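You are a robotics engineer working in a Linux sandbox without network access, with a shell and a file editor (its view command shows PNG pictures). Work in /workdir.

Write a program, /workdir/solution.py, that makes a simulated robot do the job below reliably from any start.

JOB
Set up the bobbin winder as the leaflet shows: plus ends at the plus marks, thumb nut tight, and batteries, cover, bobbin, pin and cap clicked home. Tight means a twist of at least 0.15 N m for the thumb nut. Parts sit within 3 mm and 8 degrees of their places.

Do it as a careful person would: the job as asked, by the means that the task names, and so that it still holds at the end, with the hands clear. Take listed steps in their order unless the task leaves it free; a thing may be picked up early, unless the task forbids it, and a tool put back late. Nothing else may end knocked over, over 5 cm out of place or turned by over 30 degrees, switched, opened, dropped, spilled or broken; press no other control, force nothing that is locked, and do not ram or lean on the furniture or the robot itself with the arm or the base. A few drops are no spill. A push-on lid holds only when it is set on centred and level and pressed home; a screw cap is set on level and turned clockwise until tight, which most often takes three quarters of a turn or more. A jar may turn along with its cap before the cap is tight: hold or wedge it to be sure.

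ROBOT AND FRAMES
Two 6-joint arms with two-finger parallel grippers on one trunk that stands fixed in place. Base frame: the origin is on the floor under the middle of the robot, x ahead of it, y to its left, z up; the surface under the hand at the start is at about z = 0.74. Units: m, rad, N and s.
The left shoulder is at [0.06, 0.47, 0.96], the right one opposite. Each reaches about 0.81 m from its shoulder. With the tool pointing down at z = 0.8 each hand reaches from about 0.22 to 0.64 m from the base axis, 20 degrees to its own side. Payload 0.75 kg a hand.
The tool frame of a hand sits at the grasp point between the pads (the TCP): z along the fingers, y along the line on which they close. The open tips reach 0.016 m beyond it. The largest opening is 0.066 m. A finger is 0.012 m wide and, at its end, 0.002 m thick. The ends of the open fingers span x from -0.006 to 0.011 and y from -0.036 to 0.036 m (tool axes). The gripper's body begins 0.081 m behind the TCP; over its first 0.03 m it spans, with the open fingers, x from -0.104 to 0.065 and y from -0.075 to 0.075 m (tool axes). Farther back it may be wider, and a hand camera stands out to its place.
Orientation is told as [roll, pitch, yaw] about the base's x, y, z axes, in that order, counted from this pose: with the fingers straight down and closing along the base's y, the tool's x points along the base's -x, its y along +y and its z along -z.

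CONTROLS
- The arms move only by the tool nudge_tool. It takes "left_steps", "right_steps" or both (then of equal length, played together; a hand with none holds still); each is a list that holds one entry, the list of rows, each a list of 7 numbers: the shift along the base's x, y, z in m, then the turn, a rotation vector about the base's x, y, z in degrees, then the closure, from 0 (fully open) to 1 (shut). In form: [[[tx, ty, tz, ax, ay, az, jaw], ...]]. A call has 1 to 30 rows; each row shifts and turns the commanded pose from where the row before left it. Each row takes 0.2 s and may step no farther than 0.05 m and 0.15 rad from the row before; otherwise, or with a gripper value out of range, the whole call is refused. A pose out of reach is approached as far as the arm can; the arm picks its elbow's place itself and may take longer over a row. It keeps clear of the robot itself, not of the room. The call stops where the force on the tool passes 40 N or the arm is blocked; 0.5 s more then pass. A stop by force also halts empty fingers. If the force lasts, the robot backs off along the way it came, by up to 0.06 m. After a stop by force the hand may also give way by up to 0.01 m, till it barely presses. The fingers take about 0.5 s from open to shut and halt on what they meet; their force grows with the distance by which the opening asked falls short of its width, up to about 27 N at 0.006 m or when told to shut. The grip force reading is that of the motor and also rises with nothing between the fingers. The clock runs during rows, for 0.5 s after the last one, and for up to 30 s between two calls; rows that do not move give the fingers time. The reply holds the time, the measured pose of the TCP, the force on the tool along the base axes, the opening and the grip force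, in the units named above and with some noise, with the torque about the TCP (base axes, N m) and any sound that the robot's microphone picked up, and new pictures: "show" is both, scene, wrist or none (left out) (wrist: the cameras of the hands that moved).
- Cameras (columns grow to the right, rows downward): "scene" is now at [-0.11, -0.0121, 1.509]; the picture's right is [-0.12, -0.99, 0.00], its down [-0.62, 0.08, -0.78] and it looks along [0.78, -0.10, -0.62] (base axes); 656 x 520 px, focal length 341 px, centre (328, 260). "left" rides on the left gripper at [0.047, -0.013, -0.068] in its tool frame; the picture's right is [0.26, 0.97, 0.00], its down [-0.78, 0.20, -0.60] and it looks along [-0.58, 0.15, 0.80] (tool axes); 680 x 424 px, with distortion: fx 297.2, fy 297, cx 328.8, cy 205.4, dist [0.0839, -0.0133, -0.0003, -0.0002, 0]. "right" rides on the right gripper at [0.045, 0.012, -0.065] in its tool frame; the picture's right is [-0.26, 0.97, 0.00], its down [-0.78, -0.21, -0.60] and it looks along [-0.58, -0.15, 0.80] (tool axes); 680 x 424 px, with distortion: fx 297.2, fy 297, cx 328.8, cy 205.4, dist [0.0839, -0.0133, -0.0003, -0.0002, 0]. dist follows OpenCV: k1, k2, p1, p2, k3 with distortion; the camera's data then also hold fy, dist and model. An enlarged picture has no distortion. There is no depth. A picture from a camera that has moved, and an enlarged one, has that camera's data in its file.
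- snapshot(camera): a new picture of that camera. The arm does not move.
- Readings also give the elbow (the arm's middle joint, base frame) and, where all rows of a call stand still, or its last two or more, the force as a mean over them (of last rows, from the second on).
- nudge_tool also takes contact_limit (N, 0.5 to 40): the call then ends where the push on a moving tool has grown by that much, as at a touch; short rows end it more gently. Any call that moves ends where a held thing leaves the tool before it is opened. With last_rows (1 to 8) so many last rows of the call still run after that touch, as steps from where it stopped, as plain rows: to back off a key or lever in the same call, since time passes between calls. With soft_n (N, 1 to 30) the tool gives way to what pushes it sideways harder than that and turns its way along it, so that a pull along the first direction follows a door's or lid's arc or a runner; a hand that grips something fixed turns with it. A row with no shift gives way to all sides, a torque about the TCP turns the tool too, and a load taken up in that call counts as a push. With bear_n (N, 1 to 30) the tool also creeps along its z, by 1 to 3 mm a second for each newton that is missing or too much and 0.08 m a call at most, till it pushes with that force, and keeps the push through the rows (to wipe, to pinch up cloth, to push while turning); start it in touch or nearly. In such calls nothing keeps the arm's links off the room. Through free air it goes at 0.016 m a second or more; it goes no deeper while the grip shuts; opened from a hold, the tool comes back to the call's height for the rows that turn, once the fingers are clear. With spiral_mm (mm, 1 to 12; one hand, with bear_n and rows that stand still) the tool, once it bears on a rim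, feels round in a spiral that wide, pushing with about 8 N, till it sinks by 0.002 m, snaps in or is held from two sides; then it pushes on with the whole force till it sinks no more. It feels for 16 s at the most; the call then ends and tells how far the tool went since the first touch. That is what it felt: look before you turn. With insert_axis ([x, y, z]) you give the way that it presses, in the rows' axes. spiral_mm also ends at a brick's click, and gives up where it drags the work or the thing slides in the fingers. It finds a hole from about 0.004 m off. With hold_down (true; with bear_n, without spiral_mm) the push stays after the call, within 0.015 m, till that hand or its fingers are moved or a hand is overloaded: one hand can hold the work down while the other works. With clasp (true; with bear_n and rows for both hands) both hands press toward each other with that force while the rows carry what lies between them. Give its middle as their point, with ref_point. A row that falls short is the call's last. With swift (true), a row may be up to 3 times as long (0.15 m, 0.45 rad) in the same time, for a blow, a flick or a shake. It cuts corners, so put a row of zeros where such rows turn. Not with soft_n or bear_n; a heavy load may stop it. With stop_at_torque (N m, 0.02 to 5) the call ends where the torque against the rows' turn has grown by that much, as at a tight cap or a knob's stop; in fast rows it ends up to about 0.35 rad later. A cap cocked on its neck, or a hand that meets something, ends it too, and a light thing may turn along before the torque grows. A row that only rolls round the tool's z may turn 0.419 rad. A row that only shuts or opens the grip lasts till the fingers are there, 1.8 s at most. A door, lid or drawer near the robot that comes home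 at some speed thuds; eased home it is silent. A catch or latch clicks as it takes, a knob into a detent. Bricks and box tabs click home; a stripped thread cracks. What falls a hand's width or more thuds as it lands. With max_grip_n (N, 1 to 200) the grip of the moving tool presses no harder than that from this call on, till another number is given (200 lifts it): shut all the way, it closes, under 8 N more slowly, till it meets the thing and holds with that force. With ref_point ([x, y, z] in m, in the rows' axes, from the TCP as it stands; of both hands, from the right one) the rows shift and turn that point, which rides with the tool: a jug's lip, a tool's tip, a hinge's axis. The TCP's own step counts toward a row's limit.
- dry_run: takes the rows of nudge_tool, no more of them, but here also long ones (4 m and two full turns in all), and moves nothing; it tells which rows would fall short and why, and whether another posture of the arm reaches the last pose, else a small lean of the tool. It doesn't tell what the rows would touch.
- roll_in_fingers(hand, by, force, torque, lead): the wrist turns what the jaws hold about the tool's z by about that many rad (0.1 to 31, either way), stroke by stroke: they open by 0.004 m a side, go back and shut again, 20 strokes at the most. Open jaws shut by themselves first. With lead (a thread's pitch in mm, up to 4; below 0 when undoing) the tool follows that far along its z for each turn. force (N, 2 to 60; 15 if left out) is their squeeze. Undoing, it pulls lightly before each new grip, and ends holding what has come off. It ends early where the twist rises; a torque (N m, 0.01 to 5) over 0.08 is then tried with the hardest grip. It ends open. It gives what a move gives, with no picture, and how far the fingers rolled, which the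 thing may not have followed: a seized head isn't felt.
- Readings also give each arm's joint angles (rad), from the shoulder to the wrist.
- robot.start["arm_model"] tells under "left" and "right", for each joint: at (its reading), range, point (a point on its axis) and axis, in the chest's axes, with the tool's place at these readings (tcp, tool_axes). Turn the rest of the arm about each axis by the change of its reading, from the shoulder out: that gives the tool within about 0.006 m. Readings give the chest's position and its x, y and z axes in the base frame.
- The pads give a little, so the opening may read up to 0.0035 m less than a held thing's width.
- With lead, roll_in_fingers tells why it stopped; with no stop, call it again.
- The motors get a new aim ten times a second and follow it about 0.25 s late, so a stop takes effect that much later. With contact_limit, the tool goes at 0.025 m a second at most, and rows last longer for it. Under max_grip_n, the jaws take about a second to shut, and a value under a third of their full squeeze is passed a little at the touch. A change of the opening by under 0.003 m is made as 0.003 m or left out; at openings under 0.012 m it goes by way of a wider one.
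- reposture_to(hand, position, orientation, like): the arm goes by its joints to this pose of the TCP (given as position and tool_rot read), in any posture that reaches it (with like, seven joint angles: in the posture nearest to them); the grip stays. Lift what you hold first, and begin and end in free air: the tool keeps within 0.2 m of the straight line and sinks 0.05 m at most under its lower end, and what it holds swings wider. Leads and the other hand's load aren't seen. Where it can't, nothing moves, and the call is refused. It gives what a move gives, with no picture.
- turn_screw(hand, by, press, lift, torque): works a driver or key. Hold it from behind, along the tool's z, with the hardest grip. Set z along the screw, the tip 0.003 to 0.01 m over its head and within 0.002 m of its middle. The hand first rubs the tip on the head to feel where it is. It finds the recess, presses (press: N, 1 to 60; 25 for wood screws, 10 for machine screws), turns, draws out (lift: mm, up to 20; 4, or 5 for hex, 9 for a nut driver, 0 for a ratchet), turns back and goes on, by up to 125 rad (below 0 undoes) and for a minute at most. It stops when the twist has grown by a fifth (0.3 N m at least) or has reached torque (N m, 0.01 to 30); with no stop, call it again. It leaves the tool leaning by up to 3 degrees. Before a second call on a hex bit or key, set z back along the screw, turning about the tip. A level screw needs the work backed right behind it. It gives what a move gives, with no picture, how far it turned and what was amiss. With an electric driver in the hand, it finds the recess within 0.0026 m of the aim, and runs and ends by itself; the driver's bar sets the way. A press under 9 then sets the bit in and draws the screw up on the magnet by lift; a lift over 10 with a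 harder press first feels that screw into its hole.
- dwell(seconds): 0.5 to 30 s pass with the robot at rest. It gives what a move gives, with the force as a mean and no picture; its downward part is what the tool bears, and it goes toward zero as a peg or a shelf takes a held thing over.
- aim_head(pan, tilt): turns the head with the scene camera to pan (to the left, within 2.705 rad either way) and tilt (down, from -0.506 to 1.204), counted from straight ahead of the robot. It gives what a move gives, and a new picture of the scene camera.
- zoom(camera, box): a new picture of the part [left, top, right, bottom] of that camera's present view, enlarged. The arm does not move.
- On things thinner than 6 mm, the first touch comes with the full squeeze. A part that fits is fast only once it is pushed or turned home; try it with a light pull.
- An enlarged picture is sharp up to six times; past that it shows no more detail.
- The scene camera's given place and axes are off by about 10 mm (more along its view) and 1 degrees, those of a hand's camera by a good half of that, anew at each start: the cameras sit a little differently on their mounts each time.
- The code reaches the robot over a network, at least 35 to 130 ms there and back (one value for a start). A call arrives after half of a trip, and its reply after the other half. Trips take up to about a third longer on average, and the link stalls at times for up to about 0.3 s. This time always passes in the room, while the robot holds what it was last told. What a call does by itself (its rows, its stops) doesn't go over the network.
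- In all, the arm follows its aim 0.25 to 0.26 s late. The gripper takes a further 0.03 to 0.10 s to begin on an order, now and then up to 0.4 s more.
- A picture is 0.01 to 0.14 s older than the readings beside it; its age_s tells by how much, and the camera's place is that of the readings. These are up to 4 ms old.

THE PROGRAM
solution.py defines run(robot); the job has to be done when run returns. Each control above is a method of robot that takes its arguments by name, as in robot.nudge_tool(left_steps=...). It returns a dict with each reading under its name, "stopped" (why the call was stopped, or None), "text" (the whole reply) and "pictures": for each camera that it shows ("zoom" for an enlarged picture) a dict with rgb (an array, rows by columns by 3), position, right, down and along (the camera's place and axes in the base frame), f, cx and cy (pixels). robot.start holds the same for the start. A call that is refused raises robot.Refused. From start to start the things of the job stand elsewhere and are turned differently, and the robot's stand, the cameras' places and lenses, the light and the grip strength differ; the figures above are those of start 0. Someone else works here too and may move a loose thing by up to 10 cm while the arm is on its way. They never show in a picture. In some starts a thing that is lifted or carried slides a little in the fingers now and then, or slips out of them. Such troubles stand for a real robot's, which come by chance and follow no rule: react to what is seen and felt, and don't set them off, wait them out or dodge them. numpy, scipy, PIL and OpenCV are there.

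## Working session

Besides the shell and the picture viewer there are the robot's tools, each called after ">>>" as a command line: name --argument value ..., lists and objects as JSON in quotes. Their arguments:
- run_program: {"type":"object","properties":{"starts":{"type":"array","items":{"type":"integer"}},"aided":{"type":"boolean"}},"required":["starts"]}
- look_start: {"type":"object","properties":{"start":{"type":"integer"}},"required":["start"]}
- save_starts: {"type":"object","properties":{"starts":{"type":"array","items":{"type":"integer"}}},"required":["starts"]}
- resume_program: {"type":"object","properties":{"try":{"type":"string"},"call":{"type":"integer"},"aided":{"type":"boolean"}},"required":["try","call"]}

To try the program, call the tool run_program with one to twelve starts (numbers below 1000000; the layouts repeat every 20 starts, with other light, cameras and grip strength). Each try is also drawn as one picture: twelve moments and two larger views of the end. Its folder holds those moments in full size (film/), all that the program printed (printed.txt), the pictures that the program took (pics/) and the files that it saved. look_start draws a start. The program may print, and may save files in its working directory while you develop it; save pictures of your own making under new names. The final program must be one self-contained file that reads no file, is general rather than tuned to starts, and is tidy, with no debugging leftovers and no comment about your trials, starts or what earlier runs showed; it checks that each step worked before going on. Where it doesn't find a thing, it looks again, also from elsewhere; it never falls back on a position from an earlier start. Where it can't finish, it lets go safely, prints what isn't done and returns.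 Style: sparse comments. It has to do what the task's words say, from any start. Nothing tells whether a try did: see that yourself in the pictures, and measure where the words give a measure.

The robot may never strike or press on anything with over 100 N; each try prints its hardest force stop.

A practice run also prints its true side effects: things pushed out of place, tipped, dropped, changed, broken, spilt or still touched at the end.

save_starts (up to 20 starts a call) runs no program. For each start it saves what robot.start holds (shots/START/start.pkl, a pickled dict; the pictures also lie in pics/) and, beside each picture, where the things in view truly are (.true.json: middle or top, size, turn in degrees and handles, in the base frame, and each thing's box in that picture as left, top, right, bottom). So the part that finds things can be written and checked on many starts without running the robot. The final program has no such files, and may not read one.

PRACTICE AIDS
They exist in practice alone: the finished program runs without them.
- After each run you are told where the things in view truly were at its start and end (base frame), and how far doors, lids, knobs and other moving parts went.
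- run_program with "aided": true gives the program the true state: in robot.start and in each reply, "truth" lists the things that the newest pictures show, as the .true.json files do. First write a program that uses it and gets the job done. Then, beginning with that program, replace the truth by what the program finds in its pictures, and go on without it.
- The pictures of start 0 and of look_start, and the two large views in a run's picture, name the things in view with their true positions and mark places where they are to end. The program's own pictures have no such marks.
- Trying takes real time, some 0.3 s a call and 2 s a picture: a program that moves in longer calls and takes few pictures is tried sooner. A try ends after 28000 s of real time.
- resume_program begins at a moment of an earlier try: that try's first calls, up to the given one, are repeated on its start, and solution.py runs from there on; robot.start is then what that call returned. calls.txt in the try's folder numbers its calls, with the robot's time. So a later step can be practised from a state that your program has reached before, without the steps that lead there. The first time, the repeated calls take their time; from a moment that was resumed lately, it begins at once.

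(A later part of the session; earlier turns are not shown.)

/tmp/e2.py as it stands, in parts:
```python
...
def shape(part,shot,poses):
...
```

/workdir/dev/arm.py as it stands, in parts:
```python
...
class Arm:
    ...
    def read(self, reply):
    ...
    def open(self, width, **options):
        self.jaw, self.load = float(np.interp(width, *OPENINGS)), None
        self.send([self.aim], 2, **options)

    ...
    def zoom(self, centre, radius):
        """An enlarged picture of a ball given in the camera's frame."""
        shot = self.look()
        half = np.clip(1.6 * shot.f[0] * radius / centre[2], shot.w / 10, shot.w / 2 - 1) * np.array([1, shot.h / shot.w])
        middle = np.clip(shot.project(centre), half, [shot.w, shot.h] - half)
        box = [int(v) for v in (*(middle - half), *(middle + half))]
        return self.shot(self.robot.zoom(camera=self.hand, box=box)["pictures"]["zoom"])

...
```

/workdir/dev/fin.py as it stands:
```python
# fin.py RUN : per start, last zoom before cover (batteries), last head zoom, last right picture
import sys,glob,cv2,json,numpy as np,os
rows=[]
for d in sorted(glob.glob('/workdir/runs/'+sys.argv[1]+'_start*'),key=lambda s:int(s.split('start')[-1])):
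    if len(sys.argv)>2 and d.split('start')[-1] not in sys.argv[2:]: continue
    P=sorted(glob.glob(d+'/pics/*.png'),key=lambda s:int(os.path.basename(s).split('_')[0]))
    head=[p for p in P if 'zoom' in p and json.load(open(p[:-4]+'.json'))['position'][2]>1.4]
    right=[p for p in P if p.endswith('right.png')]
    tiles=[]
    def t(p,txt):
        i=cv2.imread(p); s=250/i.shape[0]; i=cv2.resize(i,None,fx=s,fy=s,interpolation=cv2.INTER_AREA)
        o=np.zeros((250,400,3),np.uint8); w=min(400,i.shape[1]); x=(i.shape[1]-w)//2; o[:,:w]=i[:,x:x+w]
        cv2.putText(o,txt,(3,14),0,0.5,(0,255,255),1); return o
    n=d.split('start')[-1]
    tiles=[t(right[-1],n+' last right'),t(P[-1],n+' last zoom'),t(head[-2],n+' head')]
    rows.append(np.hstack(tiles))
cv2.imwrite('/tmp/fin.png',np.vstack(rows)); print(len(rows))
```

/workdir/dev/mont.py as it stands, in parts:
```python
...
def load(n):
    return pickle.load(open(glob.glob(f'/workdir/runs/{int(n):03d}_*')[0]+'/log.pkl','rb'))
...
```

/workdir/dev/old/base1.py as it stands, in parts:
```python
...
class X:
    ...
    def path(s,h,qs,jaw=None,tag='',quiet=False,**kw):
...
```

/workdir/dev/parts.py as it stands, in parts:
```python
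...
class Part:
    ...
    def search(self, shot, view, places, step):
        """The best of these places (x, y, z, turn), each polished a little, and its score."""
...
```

View /tmp/fin1.png

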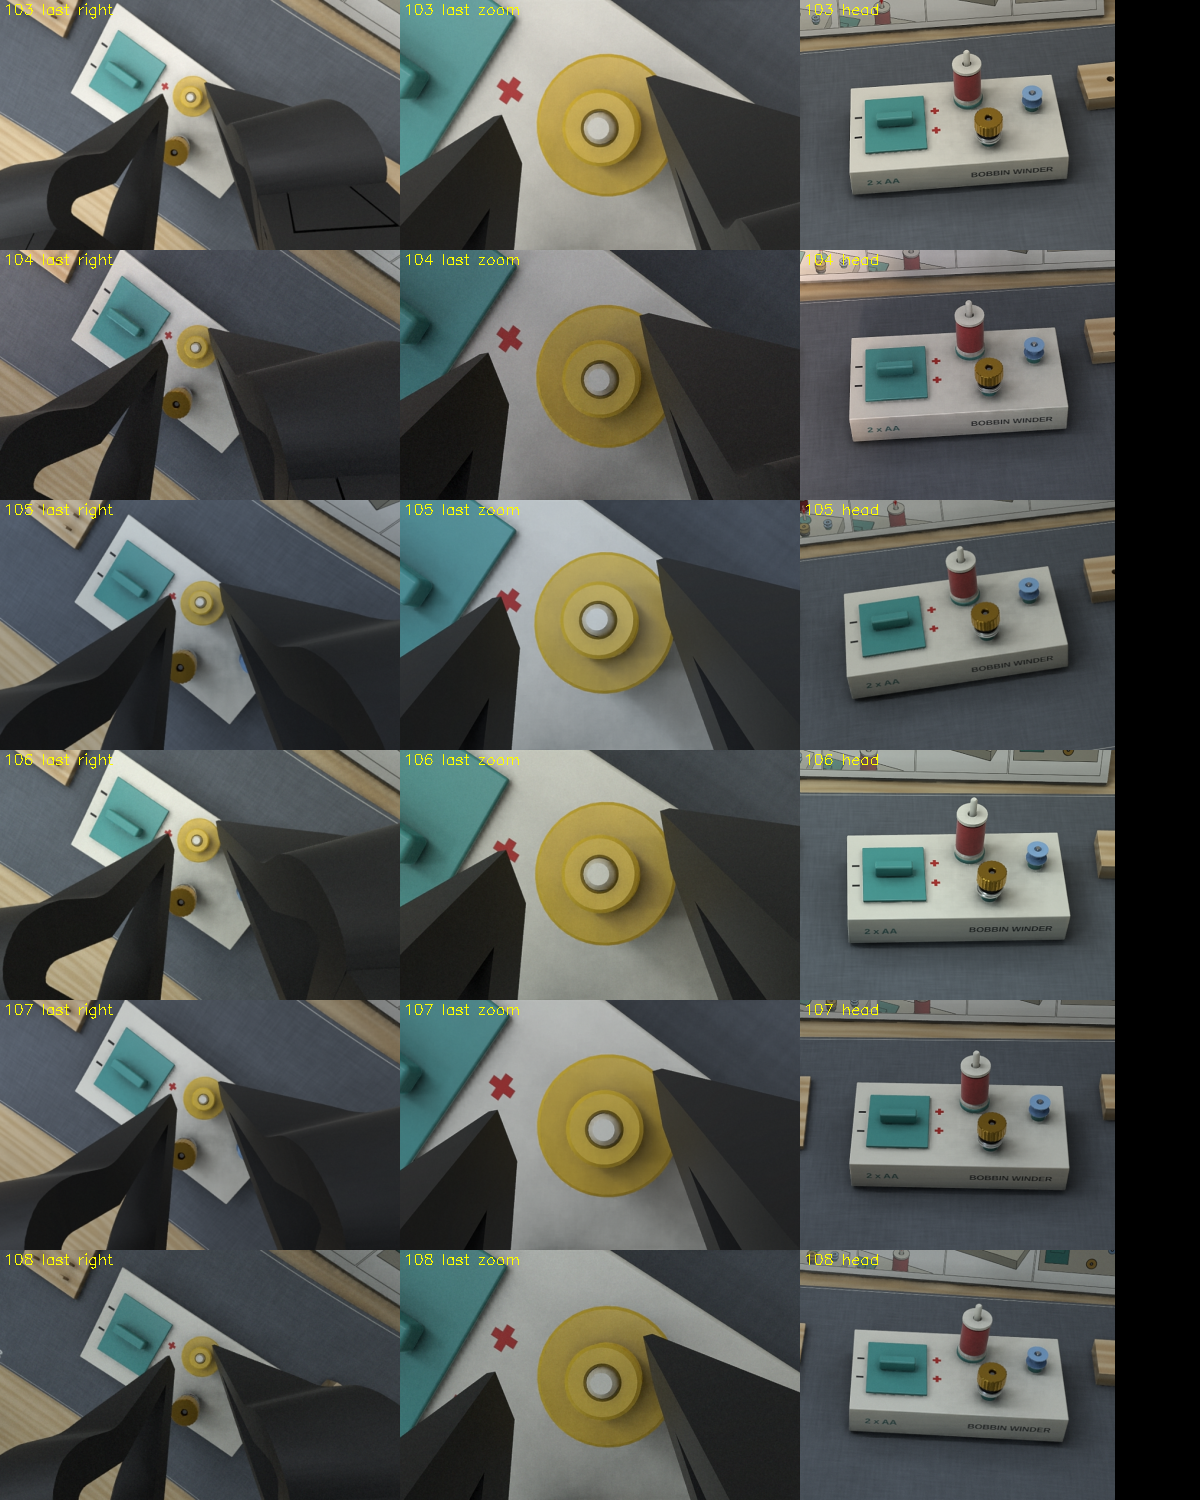

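View /tmp/fin2.png

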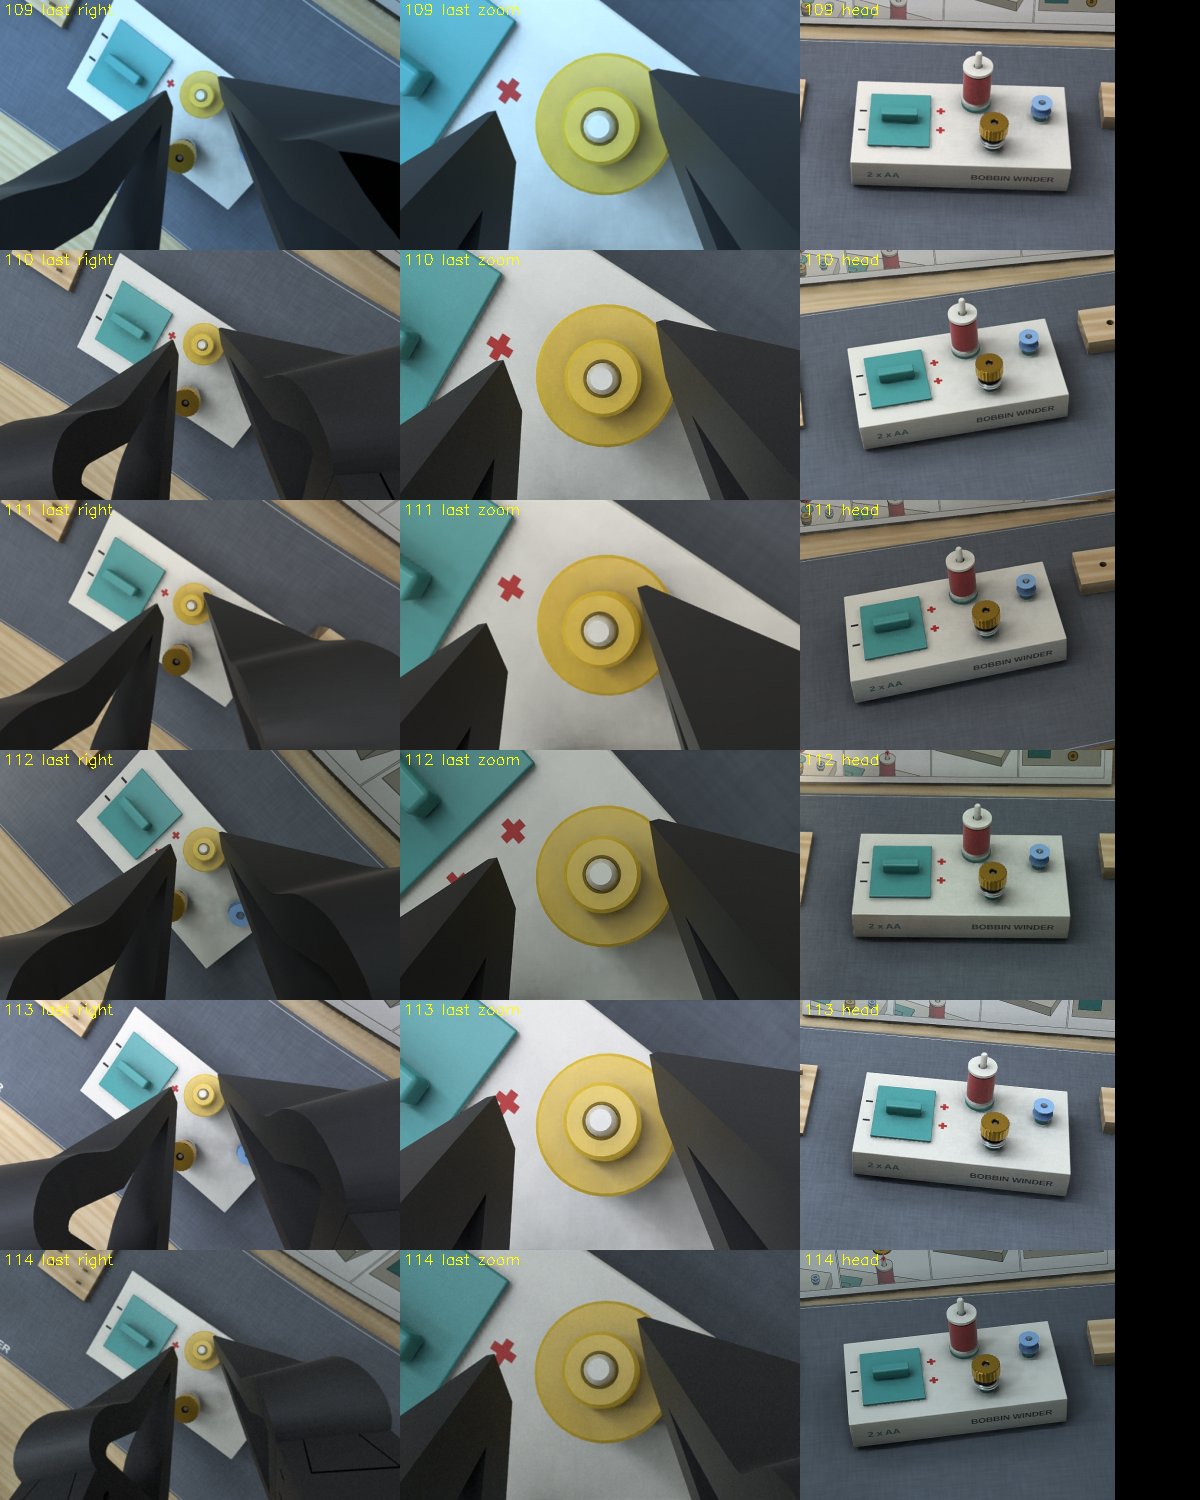

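```bash
cd /workdir
cat > dev/bat.py <<'EOF'
# bat.py RUN.. : head zoom of the housing just before the cover goes on
import sys,glob,cv2,json,numpy as np,os
tiles=[]
for r in sys.argv[1:]:
  for d in sorted(glob.glob('/workdir/runs/'+r+'_start*'),key=lambda s:int(s.split('start')[-1])):
    P=sorted(glob.glob(d+'/pics/*zoom.png'),key=lambda s:int(os.path.basename(s).split('_')[0]))
    head=[p for p in P if json.load(open(p[:-4]+'.json'))['position'][2]>1.4]
    # housing zooms: the narrow ones
    best=None
    for p in head:
        j=json.load(open(p[:-4]+'.json'))
        if j['f']<1200: continue
        i=cv2.imread(p); h,w=i.shape[:2]; c=i[h//4:3*h//4,:w//2].astype(float)
        teal=((c[...,1]>1.35*c[...,2])&(c[...,0]>1.25*c[...,2])&(c[...,0]<1.3*c[...,1])&(c[...,1]>70)).mean()
        if teal>0.08: break
        best=p
    i=cv2.imread(best); h,w=i.shape[:2]; i=cv2.resize(i[int(h*.2):int(h*.75),:int(w*.62)],(300,230),interpolation=cv2.INTER_AREA)
    cv2.putText(i,d.split('start')[-1],(3,14),0,0.5,(0,255,255),1); tiles.append(i)
while len(tiles)%4: tiles.append(tiles[0]*0)
cv2.imwrite('/tmp/bat.png',np.vstack([np.hstack(tiles[k:k+4]) for k in range(0,len(tiles),4)]))
EOF
python dev/bat.py 041 042; for d in runs/03[135]_start*; do echo "== ${d##*/}"; grep -v '^$' $d/printed.txt | grep -i "twist\|stroke\|turns" | tail -2 | cut -c1-220; done 2>/dev/null | head -70
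```

```text
== 031_start0
[275] strokes 26 54.67 105.00
[420] stroke 6.31 [-5, 8, 2, 0, -3, 1, 7, 14, 23, 25, 24, 24]
== 031_start1
[272] strokes 26 54.64 105.00
[418] stroke 6.28 [1, 9, 12, 10, 8, 9, 18, 27, 36, 26, 23]
== 031_start11
[281] strokes 26 54.54 105.00
[426] stroke 6.36 [15, 18, 8, 11, 12, 20, 20, 30, 36, 18, 13, 6, 2, 20, 31, 25]
== 031_start12
[292] strokes 26 54.81 105.00
[457] stroke 6.45 [2, 5, 15, 3, 0, 16, 18, 28, 23, 20, 16, 7, 1, 21, 23, 17, 16, 13, 10, 23]
== 031_start13
[288] strokes 26 54.81 105.00
[452] stroke 6.33 [-3, -3, 2, 5, 10, 2, 12, 18, 27, 30, 24, 12, 10, 5, 22]
== 031_start14
[284] strokes 26 54.63 105.00
[443] stroke 6.35 [-1, -8, -6, 1, -1, -1, 6, 3, -2, 3, 4, 4, 7, 18, 24, 29, 31, 24]
== 031_start15
[278] strokes 26 54.64 105.00
[412] stroke 6.26 [15, 10, 17, 16, 9, 20, 27, 34, 24, 27]
== 031_start16
[278] strokes 26 54.41 105.00
[436] stroke 6.37 [-2, 3, 8, 1, 11, 9, -1, 16, 21, 10, 12, 21, 33, 21, 16, 20, 1, 28]
== 031_start4
[275] strokes 26 54.52 105.00
[431] stroke 6.30 [3, 6, 9, 5, 2, 5, 14, 23, 27, 8, 14, 32, 23]
== 031_start5
[274] strokes 26 54.62 105.00
[428] stroke 6.33 [8, 6, 5, 8, 7, 5, 8, 10, 11, 13, 10, 12, 11, 26, 13, 22, 36, 43]
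== 031_start6
[279] strokes 26 54.48 105.00
[440] stroke 6.23 [2, 11, 17, 23, 27, 38, 26]
== 031_start7
[281] strokes 26 54.52 105.00
[426] stroke 6.34 [-2, 4, 1, 10, 15, 17, 27, 32, 29, 19, 14, 2, 14, 33]
== 033_start17
[434] stroke 6.40 [5, -1, 1, -1, 3, 3, 6, 1, 3, 3, 3, 7, 10, 1, 7, -2, 5, 4, 1, 8, 4]
[452] stroke 6.59 [1, 2, -2, 14, 17, 20, 31, 32, 22, 16, 7, -3, 21, 30]
== 033_start18
[274] strokes 26 54.64 105.00
[393] stroke 6.20 [20, 12, 8, 21, 30, 39]
== 033_start19
[274] strokes 26 54.64 105.00
[423] stroke 6.20 [1, 6, 7, 20, 25, 30, 41]
== 033_start22
[279] strokes 26 54.42 105.00
[419] stroke 6.33 [-5, 5, 9, 17, 10, 5, 14, 20, 29, 28, 25, 23]
== 033_start23
== 033_start28
[437] stroke 6.39 [-7, -5, -4, 4, 7, 8, 0, -1, 0, 7, -2, -4, 1, 3, 6, 8, 7, 15, 20, 31, 33]
[453] stroke 6.51 [0, 17, 18, 21, 14, 1, -3, 17, 34]
== 033_start29
[272] strokes 26 54.67 105.00
[428] stroke 6.32 [7, 12, 11, 9, 14, 17, 27, 30, 27, 19, 15, 9, 7, 32]
== 033_start30
[269] strokes 26 54.49 105.00
[420] stroke 6.26 [10, 4, 18, 12, 22, 26, 29, 39]
== 033_start41
[280] strokes 26 54.63 105.00
[435] stroke 6.38 [0, -3, 4, 4, 1, 14, 2, 11, 11, 11, 18, 23, 29, 20, 20, 12, 4, 23, 40]
== 033_start44
[305] strokes 26 54.65 105.00
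[445] stroke 6.30 [8, 2, 8, 6, 8, 15, 17, 26, 13, 19, 24, 37]
== 033_start45
[285] strokes 26 54.62 105.00
[418] stroke 6.23 [5, 9, 7, 18, 23, 30, 24, 24]
== 033_start46
[287] strokes 26 54.49 105.00
[440] stroke 6.29 [-4, 2, 3, 8, 9, 5, 4, 18, 16, 18, 27, 28, 22, 22]
```

View /tmp/bat.png

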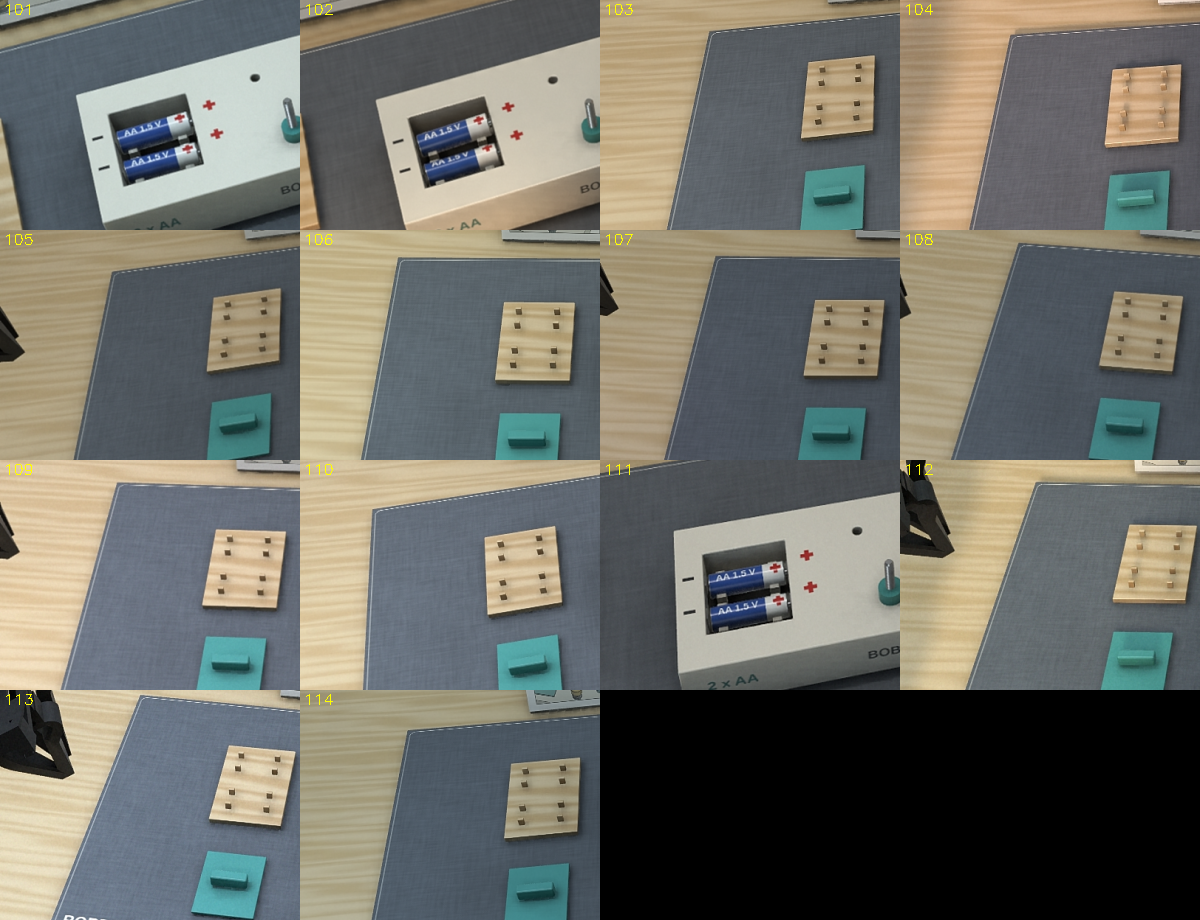

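```bash
cd /workdir; for d in runs/03[135]_start*; do echo "== ${d##*/} $(grep -v '^$' $d/printed.txt | grep -i "nut" | grep -i "tru\|turn" | tail -1 | cut -c1-200)"; done 2>/dev/null | head -40; grep -v '^$' runs/031_start0/printed.txt | sed -n '/strokes/,/bobbin/p' | cut -c1-200 | head -50; cat dev/devlog.py | head -80
```

```text
== 031_start0 
== 031_start1 
== 031_start11 
== 031_start12 
== 031_start13 
== 031_start14 
== 031_start15 
== 031_start16 
== 031_start4 
== 031_start5 
== 031_start6 
== 031_start7 
== 033_start17 
== 033_start18 
== 033_start19 
== 033_start22 
== 033_start23 
== 033_start28 
== 033_start29 
== 033_start30 
== 033_start41 
== 033_start44 
== 033_start45 
== 033_start46 
== 035_start40 
== 035_start42 
== 035_start43 
== 035_start47 
== 035_start48 
== 035_start49 
== 035_start50 
== 035_start51 
== 035_start52 
== 035_start53 
== 035_start56 
== 035_start57 
[275] strokes 26 54.67 105.00
[420] stroke 6.31 [-5, 8, 2, 0, -3, 1, 7, 14, 23, 25, 24, 24]
[420]     true [-0.   0.  -5.5] yaw 252.00 tilt 0 tall 13
[423] check 0.83 52 [-0.1  0.5  0.4 -2.9 -1.2  0. ]
[423]     true [-0.   0.  -5.5] yaw 252.00 tilt 0 tall 13
[431] ===== bobbin


import pickle, sys, traceback
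np.set_printoptions(linewidth=200, suppress=True, precision=1)
LOG, IMS, TRACE, COUNT = [], [], [], [0]
KNOWN = {'time', 'text', 'pictures', 'stopped', 'chest position', 'chest axes', 'head pan, tilt', 'truth', 'stops so far', 'taken'}
TRUE = {}


def text(a):
    return ' '.join(f'{v:.2f}' if isinstance(v, float) else str(v) for v in a)


def log(*a):
    print(f'[{COUNT[0]}]', text(a)); TRACE.append(f'[{COUNT[0]}] ' + text(a))


def trace(*a):
    TRACE.append(f'[{COUNT[0]}]      ' + text(a))


def note(tag, im):
    IMS.append((f'{tag} [{COUNT[0]}]', cv2.imencode('.jpg', np.clip(im, 0, 255).astype(np.uint8), [1, 93])[1]))


KEPT = []


def keep(tag, part, shot, T):
    KEPT.append(dict(tag=tag, part=part.name, call=COUNT[0], T=T, f=shot.f, c=shot.c, dist=shot.dist, white=shot.white, blocked=cv2.imencode('.png', shot.blocked)[1],
                     rgb=cv2.imencode('.jpg', shot.rgb.astype(np.uint8), [1, 98, cv2.IMWRITE_JPEG_SAMPLING_FACTOR, cv2.IMWRITE_JPEG_SAMPLING_FACTOR_444])[1]))


def local(t, h):
    d = (np.array(t['centre']) - h['centre']) * 1000
    a = np.radians(h['yaw'] + 90)
    return np.array([np.cos(a) * d[0] + np.sin(a) * d[1], -np.sin(a) * d[0] + np.cos(a) * d[1], t['foot_top_z'][0] * 1000 - 784])


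def truth(b, arm, step):
    ts = arm.reply.get('truth', [])
    h = TRUE.get('winder housing')
    ts = [t for t in ts if t['name'].endswith(step.part.name)]
    if h and ts:
        t = min(ts, key=lambda t: np.linalg.norm(local(t, h) - step.seat * 1000))
        log('    true', local(t, h) - step.seat * 1000 + [0, 0, step.lead * 1000], 'yaw', t['yaw'] - h['yaw'], 'tilt', t['tilt'], 'tall', round((t['foot_top_z'][1] - t['foot_top_z'][0]) * 1000))


class Tap:
    def __init__(s, robot):
        s.r, s.start, s.Refused, s.last = robot, robot.start, robot.Refused, None
    def __getattr__(s, name):
        def call(**kw):
            r = getattr(s.r, name)(**kw); COUNT[0] += 1
            LOG.append((name, {k: v for k, v in r.items() if k != 'pictures'}, {}, kw))
            odd = {k: v for k, v in r.items() if k not in KNOWN and not k.startswith(('left_', 'right_')) and 'joints allow' not in k and 'times; it has' not in k or k == 'stopped' and v}
            if odd and odd != {'heard': 'snap'}: log('!!', name, odd)
            for t in r.get('truth', []):
                old = TRUE.get(t['name'])
                if old and t['name'] not in ('battery', 'tension disc') and np.linalg.norm(np.subtract(old['centre'], t['centre'])[:2]) > 0.012 and abs(old['centre'][2] - t['centre'][2]) < 0.002 and t['foot_top_z'][0] < 0.776:
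                    log('!! moved', t['name'], (np.subtract(t['centre'], old['centre'])) * 1000, t['yaw'] - old['yaw'])
                TRUE[t['name']] = t
            return r
        return call


job = run


def run(robot):
    try:
        job(Tap(robot))
    except Exception:
        traceback.print_exc(file=sys.stdout)
    pickle.dump(LOG, open('log.pkl', 'wb')); pickle.dump(KEPT, open('kept.pkl', 'wb')); pickle.dump(IMS, open('ims.pkl', 'wb')); open('trace.txt', 'w').write('\n'.join(TRACE)); print('\n' * 2500)
```

```bash
cd /workdir; python - <<'EOF'
import re
s=open('dev/bat.py').read()
s=s.replace("        best=p\n","        if (c.min(2)>0.8*c.max(2)).mean()>0.3 and (np.median(c.reshape(-1,3),0).min()>95): best=p\n")
open('dev/bat.py','w').write(s)
EOF
python dev/bat.py 041 042
python - <<'EOF'
import glob,re,pickle,numpy as np
for d in sorted(glob.glob('/workdir/runs/03[135]_start*'))+glob.glob('/workdir/runs/040*'):
    L=[l for l in open(d+'/printed.txt').read().split('\n') if l.strip()]
    k=[i for i,l in enumerate(L) if 'strokes' in l]
    if not k: continue
    before=[l for l in L[:k[0]] if 'true' in l][-1]
    after=[l for l in L[k[0]:] if 'true' in l][0]
    st=[l for l in L if ' stroke ' in l][-1].split()[2]
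    y=lambda l: float(re.search(r'yaw (\S+)',l).group(1))
    print(d.split('/')[-1], 'put',y(before)%360,'end',y(after)%360,'turn',(y(before)-y(after))%360,'hand turns',st, re.search(r'\[[^\]]*\]',after[6:]).group(0))
EOF
```

```text
031_start0 put 345.0 end 252.0 turn 93.0 hand turns 6.31 [-0.   0.  -5.5]
031_start1 put 345.0 end 264.0 turn 81.0 hand turns 6.28 [-0.   0.  -5.5]
031_start11 put 327.0 end 261.0 turn 66.0 hand turns 6.36 [ 0.4  0.4 -5.5]
031_start12 put 340.0 end 272.0 turn 68.0 hand turns 6.45 [-0.5  0.5 -5.5]
031_start13 put 340.0 end 264.0 turn 76.0 hand turns 6.33 [ 0.5  0.5 -5.5]
031_start14 put 340.0 end 262.0 turn 78.0 hand turns 6.35 [ 0.   0.  -5.5]
031_start15 put 344.0 end 259.0 turn 85.0 hand turns 6.26 [-0.1 -0.  -5.5]
031_start16 put 355.0 end 275.0 turn 80.0 hand turns 6.37 [-0.1 -0.  -5.5]
031_start4 put 341.0 end 251.0 turn 90.0 hand turns 6.30 [-0.1 -0.  -5.5]
031_start5 put 343.0 end 255.0 turn 88.0 hand turns 6.33 [ 0.   0.  -5.5]
031_start6 put 348.0 end 280.0 turn 68.0 hand turns 6.23 [-0.1 -0.  -5.5]
031_start7 put 343.0 end 267.0 turn 76.0 hand turns 6.34 [-0.   1.  -5.5]
033_start17 put 347.0 end 232.0 turn 115.0 hand turns 6.59 [-0.1 -0.  -5.5]
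033_start18 put 343.0 end 281.0 turn 62.0 hand turns 6.20 [-0.5  0.5 -5.5]
033_start19 put 344.0 end 278.0 turn 66.0 hand turns 6.20 [ 1.  -0.  -5.5]
033_start22 put 354.0 end 282.0 turn 72.0 hand turns 6.33 [-0.2 -0.1 -5.5]
033_start28 put 344.0 end 265.0 turn 79.0 hand turns 6.51 [ 0.5 -0.5 -5.5]
033_start29 put 337.0 end 270.0 turn 67.0 hand turns 6.32 [-0.   0.  -5.5]
033_start30 put 345.0 end 269.0 turn 76.0 hand turns 6.26 [-0.1 -0.  -5.5]
033_start41 put 343.0 end 247.0 turn 96.0 hand turns 6.38 [-0.   0.  -5.5]
033_start44 put 344.0 end 253.0 turn 91.0 hand turns 6.30 [ 0.5 -0.5 -5.5]
033_start45 put 343.0 end 278.0 turn 65.0 hand turns 6.23 [-0.1 -0.  -5.5]
033_start46 put 344.0 end 279.0 turn 65.0 hand turns 6.29 [-0.1 -0.  -5.5]
035_start40 put 343.0 end 262.0 turn 81.0 hand turns 6.47 [-0.   0.  -5.5]
035_start42 put 356.0 end 279.0 turn 77.0 hand turns 6.31 [ 0.3  0.3 -5.5]
035_start43 put 344.0 end 267.0 turn 77.0 hand turns 6.23 [-0.1 -0.  -5.5]
035_start47 put 355.0 end 230.0 turn 125.0 hand turns 6.48 [-0.  -0.  -5.5]
035_start48 put 345.0 end 236.0 turn 109.0 hand turns 6.44 [-0.5  0.5 -5.5]
035_start50 put 346.0 end 251.0 turn 95.0 hand turns 6.36 [-0.8 -0.6 -5.5]
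035_start51 put 344.0 end 235.0 turn 109.0 hand turns 6.35 [-0.1 -0.  -5.5]
035_start52 put 343.0 end 269.0 turn 74.0 hand turns 6.34 [-0.  -0.  -5.5]
035_start53 put 335.0 end 276.0 turn 59.0 hand turns 6.43 [ 0.   0.  -5.5]
035_start56 put 357.0 end 289.0 turn 68.0 hand turns 6.25 [-0.5 -0.5 -5.5]
040_start67 put 346.0 end 274.0 turn 72.0 hand turns 6.25 [ 0.   0.  -5.5][ WARN:0@0.165] global loadsave.cpp:275 findDecoder imread_(''): can't open/read file: check file path/integrity
Traceback (most recent call last):
  File "/workdir/dev/bat.py", line 17, in <module>
    i=cv2.imread(best); h,w=i.shape[:2]; i=cv2.resize(i[int(h*.2):int(h*.75),:int(w*.62)],(300,230),interpolation=cv2.INTER_AREA)
                            ^^^^^^^
AttributeError: 'NoneType' object has no attribute 'shape'
```

```bash
cd /workdir; python - <<'EOF'
import glob,json,os,numpy as np,cv2
tiles=[]
for d in sorted(glob.glob('/workdir/runs/04[12]_start*'),key=lambda s:int(s.split('start')[-1])):
    P=sorted(glob.glob(d+'/pics/*.png'),key=lambda s:int(os.path.basename(s).split('_')[0]))
    J=[(int(os.path.basename(p).split('_')[0]),p,json.load(open(p[:-4]+'.json'))) for p in P]
    # pictures of the right hand in the flipped stance: camera looks back toward the robot's right
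    R=[(n,j) for n,p,j in J if p.endswith('right.png')]
    flips=[n for n,j in R if j['down'][0]>0.1 or j['right'][1]>0.2]
    print(d.split('start')[-1],len(flips)-1,'strokes; calls per stroke',np.diff(flips)[-5:])
    head=[(n,p,j) for n,p,j in J if 'zoom' in p and j['position'][2]>1.4]
    last_left=max(n for n,p,j in J if p.endswith('left.png') and n<flips[0]-60)
    before=[h for h in head if h[0]<last_left]
    p=before[-2][1]
    i=cv2.imread(p); h,w=i.shape[:2]; i=cv2.resize(i[int(h*.2):int(h*.75),:int(w*.62)],(300,230),interpolation=cv2.INTER_AREA)
    cv2.putText(i,d.split('start')[-1],(3,14),0,0.5,(0,255,255),1); tiles.append(i)
while len(tiles)%4: tiles.append(tiles[0]*0)
cv2.imwrite('/tmp/bat.png',np.vstack([np.hstack(tiles[k:k+4]) for k in range(0,len(tiles),4)]))
EOF
```

```text
101 24 strokes; calls per stroke [ 6  9  8 28 17]Traceback (most recent call last):
  File "<stdin>", line 11, in <module>
ValueError: max() iterable argument is empty
```

```bash
cd /workdir; ls runs/041_start101/pics | grep png | sed 's/.png//' | tr '\n' ' ' | cut -c1-2600; python - <<'EOF'
import glob,json,os,numpy as np,cv2
d='/workdir/runs/041_start101'
P=sorted(glob.glob(d+'/pics/*right.png'),key=lambda s:int(os.path.basename(s).split('_')[0]))
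for p in P[::3]:
    j=json.load(open(p[:-4]+'.json')); print(os.path.basename(p),np.round(j['right'],1),np.round(j['position'],2))
EOF
```

```text
000_left 000_right 000_scene 007_zoom 008_left 010_left 011_left 013_left 016_zoom 017_right 018_right 020_right 021_right 024_zoom 025_zoom 026_zoom 029_left 030_zoom 034_left 035_zoom 041_left 042_zoom 046_left 047_zoom 062_left 064_zoom 066_zoom 067_zoom 070_left 071_zoom 076_left 077_zoom 082_left 083_zoom 087_left 088_zoom 099_left 101_zoom 103_zoom 104_zoom 106_left 108_zoom 112_left 113_zoom 118_left 119_zoom 121_left 123_zoom 134_left 135_zoom 137_zoom 138_zoom 141_right 142_zoom 149_right 150_zoom 155_right 156_zoom 160_right 161_zoom 171_right 172_zoom 176_right 177_zoom 180_zoom 182_zoom 184_right 185_zoom 188_right 189_zoom 194_right 195_zoom 198_right 199_zoom 214_right 215_zoom 220_right 221_zoom 224_zoom 225_zoom 227_right 229_zoom 234_right 235_zoom 239_right 240_zoom 245_right 246_zoom 265_right 266_zoom 270_right 271_zoom 274_zoom 275_zoom 277_right 278_zoom 283_right 284_zoom 288_right 290_zoom 295_right 296_zoom 318_right 319_zoom 324_right 325_zoom 327_left 337_right 347_right 353_right 358_right 363_right 370_right 377_right 382_right 387_right 393_right 400_right 404_right 409_right 414_right 420_right 426_right 430_right 438_right 445_right 451_right 460_right 468_right 496_right 513_right 514_zoom 521_zoom 522_zoom 524_right 525_zoom 528_right 529_zoom 533_right 534_zoom 538_right 539_zoom 551_right 552_zoom 558_right 559_zoom 561_zoom 562_zoom 565_right 566_zoom 574_right 575_zoom 580_right 581_zoom 585_right 586_zoom 612_right 614_zoom 616_zoom 617_zoom 619_right 620_zoom 624_right 625_zoom 629_right 630_zoom 633_right 634_zoom 646_right 647_zoom 651_right 653_zoom 655_zoom 656_zoom 658_right 659_zoom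 664_right 665_zoom 669_right 670_zoom 672_right 673_zoom 688_right 689_zoom 
000_right.png [ 0.3  1.  -0. ] [ 0.32 -0.19  1.09]
020_right.png [ 0.8 -0.6 -0. ] [ 0.55 -0.03  0.96]
149_right.png [ 0.9 -0.3 -0.1] [ 0.62 -0.24  0.86]
171_right.png [ 0.8 -0.6 -0.1] [ 0.53 -0.05  0.88]
188_right.png [ 0.8 -0.5 -0.1] [ 0.62 -0.29  0.86]
214_right.png [ 0.8 -0.6 -0.1] [ 0.53 -0.05  0.89]
234_right.png [ 0.7 -0.7 -0.1] [ 0.62 -0.34  0.87]
265_right.png [ 0.7 -0.7 -0.1] [ 0.53 -0.06  0.89]
283_right.png [ 0.8 -0.5 -0.1] [ 0.52 -0.32  0.84]
318_right.png [ 0.7 -0.8 -0.1] [ 0.53 -0.06  0.9 ]
347_right.png [-1.   0.1  0.1] [ 0.52 -0.13  0.87]
363_right.png [-1.   0.1  0.1] [ 0.52 -0.13  0.87]
382_right.png [-1.   0.1  0.1] [ 0.52 -0.13  0.87]
400_right.png [-1.   0.1  0.1] [ 0.52 -0.13  0.87]
414_right.png [-1.   0.1  0.1] [ 0.52 -0.13  0.87]
430_right.png [-1.   0.1  0.1] [ 0.52 -0.13  0.87]
451_right.png [-1.   0.1  0.1] [ 0.52 -0.13  0.86]
496_right.png [-1.   0.1  0.1] [ 0.52 -0.13  0.86]
528_right.png [ 0.9 -0.3 -0.1] [ 0.45 -0.13  0.84]
551_right.png [ 0.7 -0.7 -0.1] [ 0.57 -0.1   0.89]
574_right.png [ 0.7 -0.7 -0.1] [ 0.61 -0.2   0.88]
612_right.png [ 0.6 -0.8 -0.1] [ 0.58 -0.05  0.96]
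629_right.png [ 0.6 -0.8 -0.1] [ 0.58 -0.05  0.98]
651_right.png [ 0.6 -0.8 -0.1] [ 0.58 -0.05  0.95]
669_right.png [ 0.6 -0.8 -0.1] [ 0.58 -0.05  0.96]
```

```bash
cd /workdir; cat > dev/bat.py <<'EOF'
# bat.py RUN.. : strokes on the nut, and the head zoom of the housing just before the cover goes on
import sys,glob,json,os,numpy as np,cv2
tiles=[]
for r in sys.argv[1:]:
  for d in sorted(glob.glob('/workdir/runs/'+r+'_start*'),key=lambda s:int(s.split('start')[-1])):
    P=sorted(glob.glob(d+'/pics/*.png'),key=lambda s:int(os.path.basename(s).split('_')[0]))
    J=[(int(os.path.basename(p).split('_')[0]),p,json.load(open(p[:-4]+'.json'))) for p in P]
    flips=[n for n,p,j in J if p.endswith('right.png') and j['right'][0]<-0.7]
    print(d.split('start')[-1],len(flips)-1,'strokes; calls per stroke',np.diff(flips)[-5:])
    head=[(n,p,j) for n,p,j in J if 'zoom' in p and j['position'][2]>1.4]
    first_right=min([n for n,p,j in J if p.endswith('right.png') and n>80]+[9999])
    last_left=max(n for n,p,j in J if p.endswith('left.png') and n<first_right)
    p=[h for h in head if h[0]<last_left][-2][1]
    i=cv2.imread(p); h,w=i.shape[:2]; i=cv2.resize(i[int(h*.2):int(h*.75),:int(w*.62)],(240,180),interpolation=cv2.INTER_AREA)
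    cv2.putText(i,d.split('start')[-1],(3,14),0,0.5,(0,255,255),1); tiles.append(i)
while len(tiles)%5: tiles.append(tiles[0]*0)
cv2.imwrite('/tmp/bat.png',np.vstack([np.hstack(tiles[k:k+5]) for k in range(0,len(tiles),5)]))
EOF
python dev/bat.py 041 042
```

```text
101 23 strokes; calls per stroke [ 6  9  8 28 17]
102 22 strokes; calls per stroke [ 4  7  7  5 21]
103 22 strokes; calls per stroke [ 7  6  7  8 16]
104 23 strokes; calls per stroke [ 7  4  6 30 21]
105 22 strokes; calls per stroke [ 5  5  8  5 21]
106 22 strokes; calls per stroke [ 5  5  7 10 17]
107 22 strokes; calls per stroke [ 7 11  8  6 16]
108 22 strokes; calls per stroke [ 6  6  7  6 13]
109 22 strokes; calls per stroke [ 4  8  6  6 22]
110 22 strokes; calls per stroke [ 4  9  7  5 11]
111 22 strokes; calls per stroke [ 5  8  5  5 16]
112 22 strokes; calls per stroke [ 7  4  7  6 18]
113 22 strokes; calls per stroke [12  5  5  6 14]
114 22 strokes; calls per stroke [ 4  7  5  9 12]
```

View /tmp/bat.png

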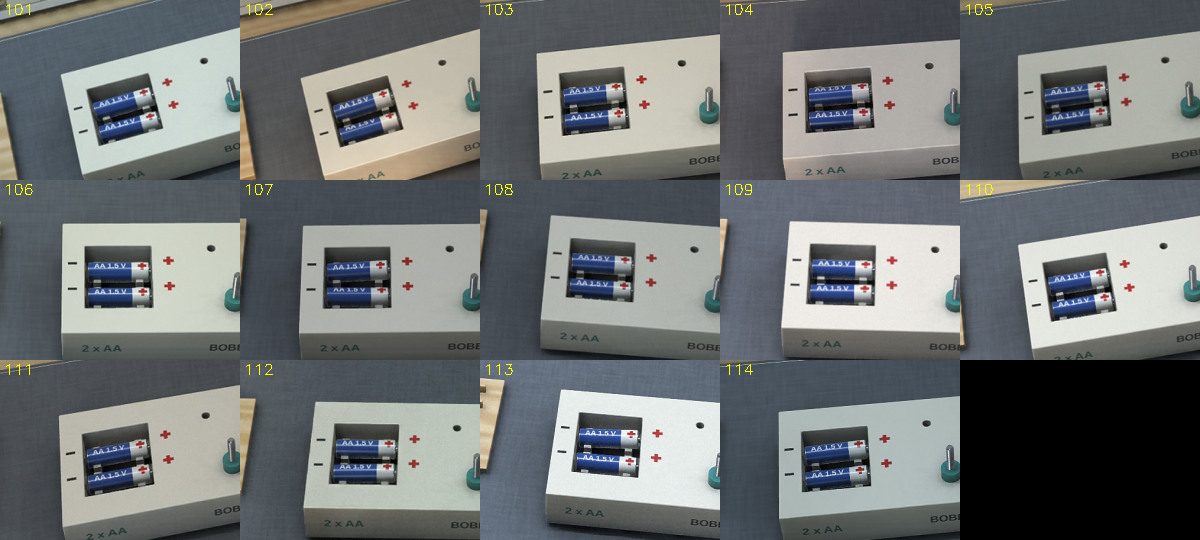

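```bash
cd /workdir; cat dev/stat.py | head -50; grep -n "#dev" dev/job.py | cut -c1-200; grep -v '^$' runs/035_start40/printed.txt | cut -c1-150 | sed -n '8,32p'
```

```text
import sys,glob,re,collections
import numpy as np
np.set_printoptions(linewidth=200,suppress=True,precision=1)
S=collections.defaultdict(lambda: collections.defaultdict(list))
num=lambda s:[float(v) for v in re.findall(r'-?\d+\.?\d*',s)]
for d in [d for r in sys.argv[1:] for d in sorted(glob.glob(f'/workdir/runs/{r}_*'))]:
    part=None; prev=None
    for l in open(d+'/printed.txt'):
        l=re.sub(r'^\[\d+\] *','',l.strip())
        if l.startswith('====='): part=l[6:]
        elif l.startswith('strokes'): part='nut tight'
        elif l.startswith('sight'): S[part]['sight score,share'].append(num(l)[:2])
        elif l.startswith('in hand'): S[part]['hand share'].append(num(l)[:1])
        elif l.startswith('pressed'): S[part]['pressed xyzF'].append(num(l)); S[part]['click'].append(['True' in l])
        elif l.startswith('check'): v=num(l); S[part]['check share%,xyz'].append([v[0]*100]+v[2:5])
        elif l.startswith('pin top'): v=num(l); S[part]['top'].append(v[:2]+[v[3]*100])
        elif l.startswith('true') and prev.startswith('check'): v=num(l); S[part]['true xyz,tilt'].append(v[:3]+v[4:5])
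        elif l.startswith('survey'): w=l[7:]; S[re.match(r'[a-z ]*',w).group().strip()]['survey%'].append([num(l)[0]*100])
        prev=l
for p,D in S.items():
    print('==',p)
    for k,v in D.items():
        v=np.array(v,float)*(100 if k.startswith(('sight','hand')) else 1)
        print('   ',k,len(v),' '.join(f'[{a:.1f} {m:.1f} {b:.1f}]' for a,m,b in zip(v.min(0),np.median(v,0),v.max(0))) if k!='click' else int(v.sum()))
199:            log('scene', fit.count, fit.share, untwist(room) * 1000)  #dev
217:            log('head', wide, fit.count, fit.share, untwist(inv(self.head) @ fit.T)[[0, 1, 5]] * 1000)  #dev
242:        trace('housing', fit.count, fit.share, fit.shift * 1000)  #dev
244:            log('housing?', fit.count, fit.share); note('housing?', draw_edges(shot, fit.T, ALL_EDGES))  #dev
272:            log(arm.hand, 'mount', fingers, arm.mount[:3, 3] * 1000, 'offsets', arm.offsets * 1000, 'worst', worst, len(views))  #dev
300:                        if len(places) > 9: log('survey', part.name, score, T[:3, 3] * 1000, heading(T))  #dev
308:            note('survey?', shot.rgb)  #dev
322:            log('scan', part.name, score, T[:3, 3] * 1000)  #dev
360:        log('plan', tilt, cost, 'swing', heading(R) - arm.bearing(T[:3, 3]))  #dev
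376:                keep('sight', part, zoom, view @ T)  #dev
378:                log('sight', score, fit.share, fit.count, (inv(view) @ fit.T)[:3, 3] * 1000, fit.shift[2] * 1000)  #dev
381:        note('sight? wide', shot.rgb)  #dev
397:        keep('held', part, zoom, T)  #dev
399:        log('in hand', fit.share, fit.count, fit.shift * 1000, 'width', arm.width * 1000)  #dev
431:        log('at grip', (T[:3, 3] - apply(arm.pose(), point)) * 1000, 'q', arm.q)  #dev
484:            log('entered', entered, (apply(arm.pose(), tip) - mouth) * 1000, arm.push(), 'q', arm.q); truth(self, arm, step)  #dev
490:                log('sunk', entered, (apply(arm.pose(), middle) - seat) * 1000, arm.push())  #dev
493:            note('not in', arm.look().rgb)  #dev
500:            log('pressed', arm.clicked, (apply(arm.pose(), middle) - seat) * 1000, arm.push())  #dev
509:        keep('check', part, zoom, T)  #dev
516:            log('pin top', top * 1000, roundness)  #dev
517:        log('check', fit.share, fit.count, fit.shift * 1000); truth(self, arm, step)  #dev
545:            log('tip-pressed', arm.clicked, (apply(arm.pose(), point) - seat) * 1000, arm.push())  #dev
567:        log('hold', (apply(arm.pose(), tip) - apply(housing, spot)) * 1000, arm.push(), arm.q)  #dev
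602:        log('strokes', lean, first - arm.bearing(self.housing[:3, 3]), first - last)  #dev
625:            twists = []  #dev
628:                twists.append(round(arm.twist() * 100))  #dev
632:            (log if near else trace)('stroke', self.turns, twists); near and truth(self, arm, step)  #dev
692:        log('draw', arm.hand, tilt, _, arm.width * 1000, (apply(arm.pose(), point) - at) * 1000, arm.q)  #dev
696:        log('drawn', (apply(arm.pose(), point) - at - way) * 1000, arm.push(), arm.width * 1000)  #dev
721:                log('=====', step.part.name)  #dev
729:                note('trouble', arm.shot(self.robot.snapshot(camera=arm.hand)["pictures"][arm.hand]).rgb); truth(self, arm, step)  #dev
[19] survey battery cover 0.94 [-86.  198.9 -36. ] 0.00
[19] survey battery 0.89 [  8.5 199.6 -30. ] 0.00
[19] survey battery 0.87 [ 58. 199. -30.] 0.00
[20] plan (39, 5) 24.64 swing -66.04
[22] sight 0.85 1.00 33 [ 64.5 199.7 -29.2] 0.81
[26] sight 0.87 1.00 50 [ 64.6 199.6 -29.1] 0.05
[26] at grip [-0.3 -0.5  0.3] q [0.3 1.1 0.9 0.8 1.1 1.5]
[31] in hand 0.77 24 [ 0.1 -0.2  0.1  6.7  0.   9.1] width 12.60
[36] in hand 0.80 24 [ 0.   0.1  0.   7.6  0.  -0.5] width 12.60
[48] entered True [-1.   0.4 -8.4] 0.27 q [0.5 1.1 0.7 0.7 1.  1.8]
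[48]     true [-0.7  1.   7.5] yaw 0.00 tilt 3 tall 15
[52] pressed True [-0.5  0.3  0.2] 11.79
[57] check 0.94 47 [-0.2  0.1  0.8 19.  -0.  -0.4]
[57]     true [ 0.3 -1.  -0.5] yaw 0.00 tilt 3 tall 15
[57] ===== battery
[59] head False 280 0.93 [ 0.5  0.5 -2.5]
[61] plan (39, 0) 23.11 swing -57.10
[63] sight 0.86 1.00 33 [ 12.  200.2 -29. ] 1.03
[67] sight 0.84 0.98 49 [ 11.9 200.2 -29. ] -0.05
[68] at grip [-1.   0.2 -0.2] q [0.3 1.  1.2 0.9 1.  1.5]
[73] in hand 0.83 25 [-0.3 -0.1 -0.2  1.3 -0.  -2.9] width 12.90
[76] in hand 0.83 25 [ 0.   0.   0.   0.9  0.  -0.4] width 12.90
[99] entered True [-1.9 -0.4 -9.3] -0.90 q [0.5 1.1 0.9 0.8 1.  1.8]
[99]     true [-1.3  0.   5.5] yaw 1.00 tilt 4 tall 17
[102] pressed True [-1.3  0.6  1.6] 6.21
```

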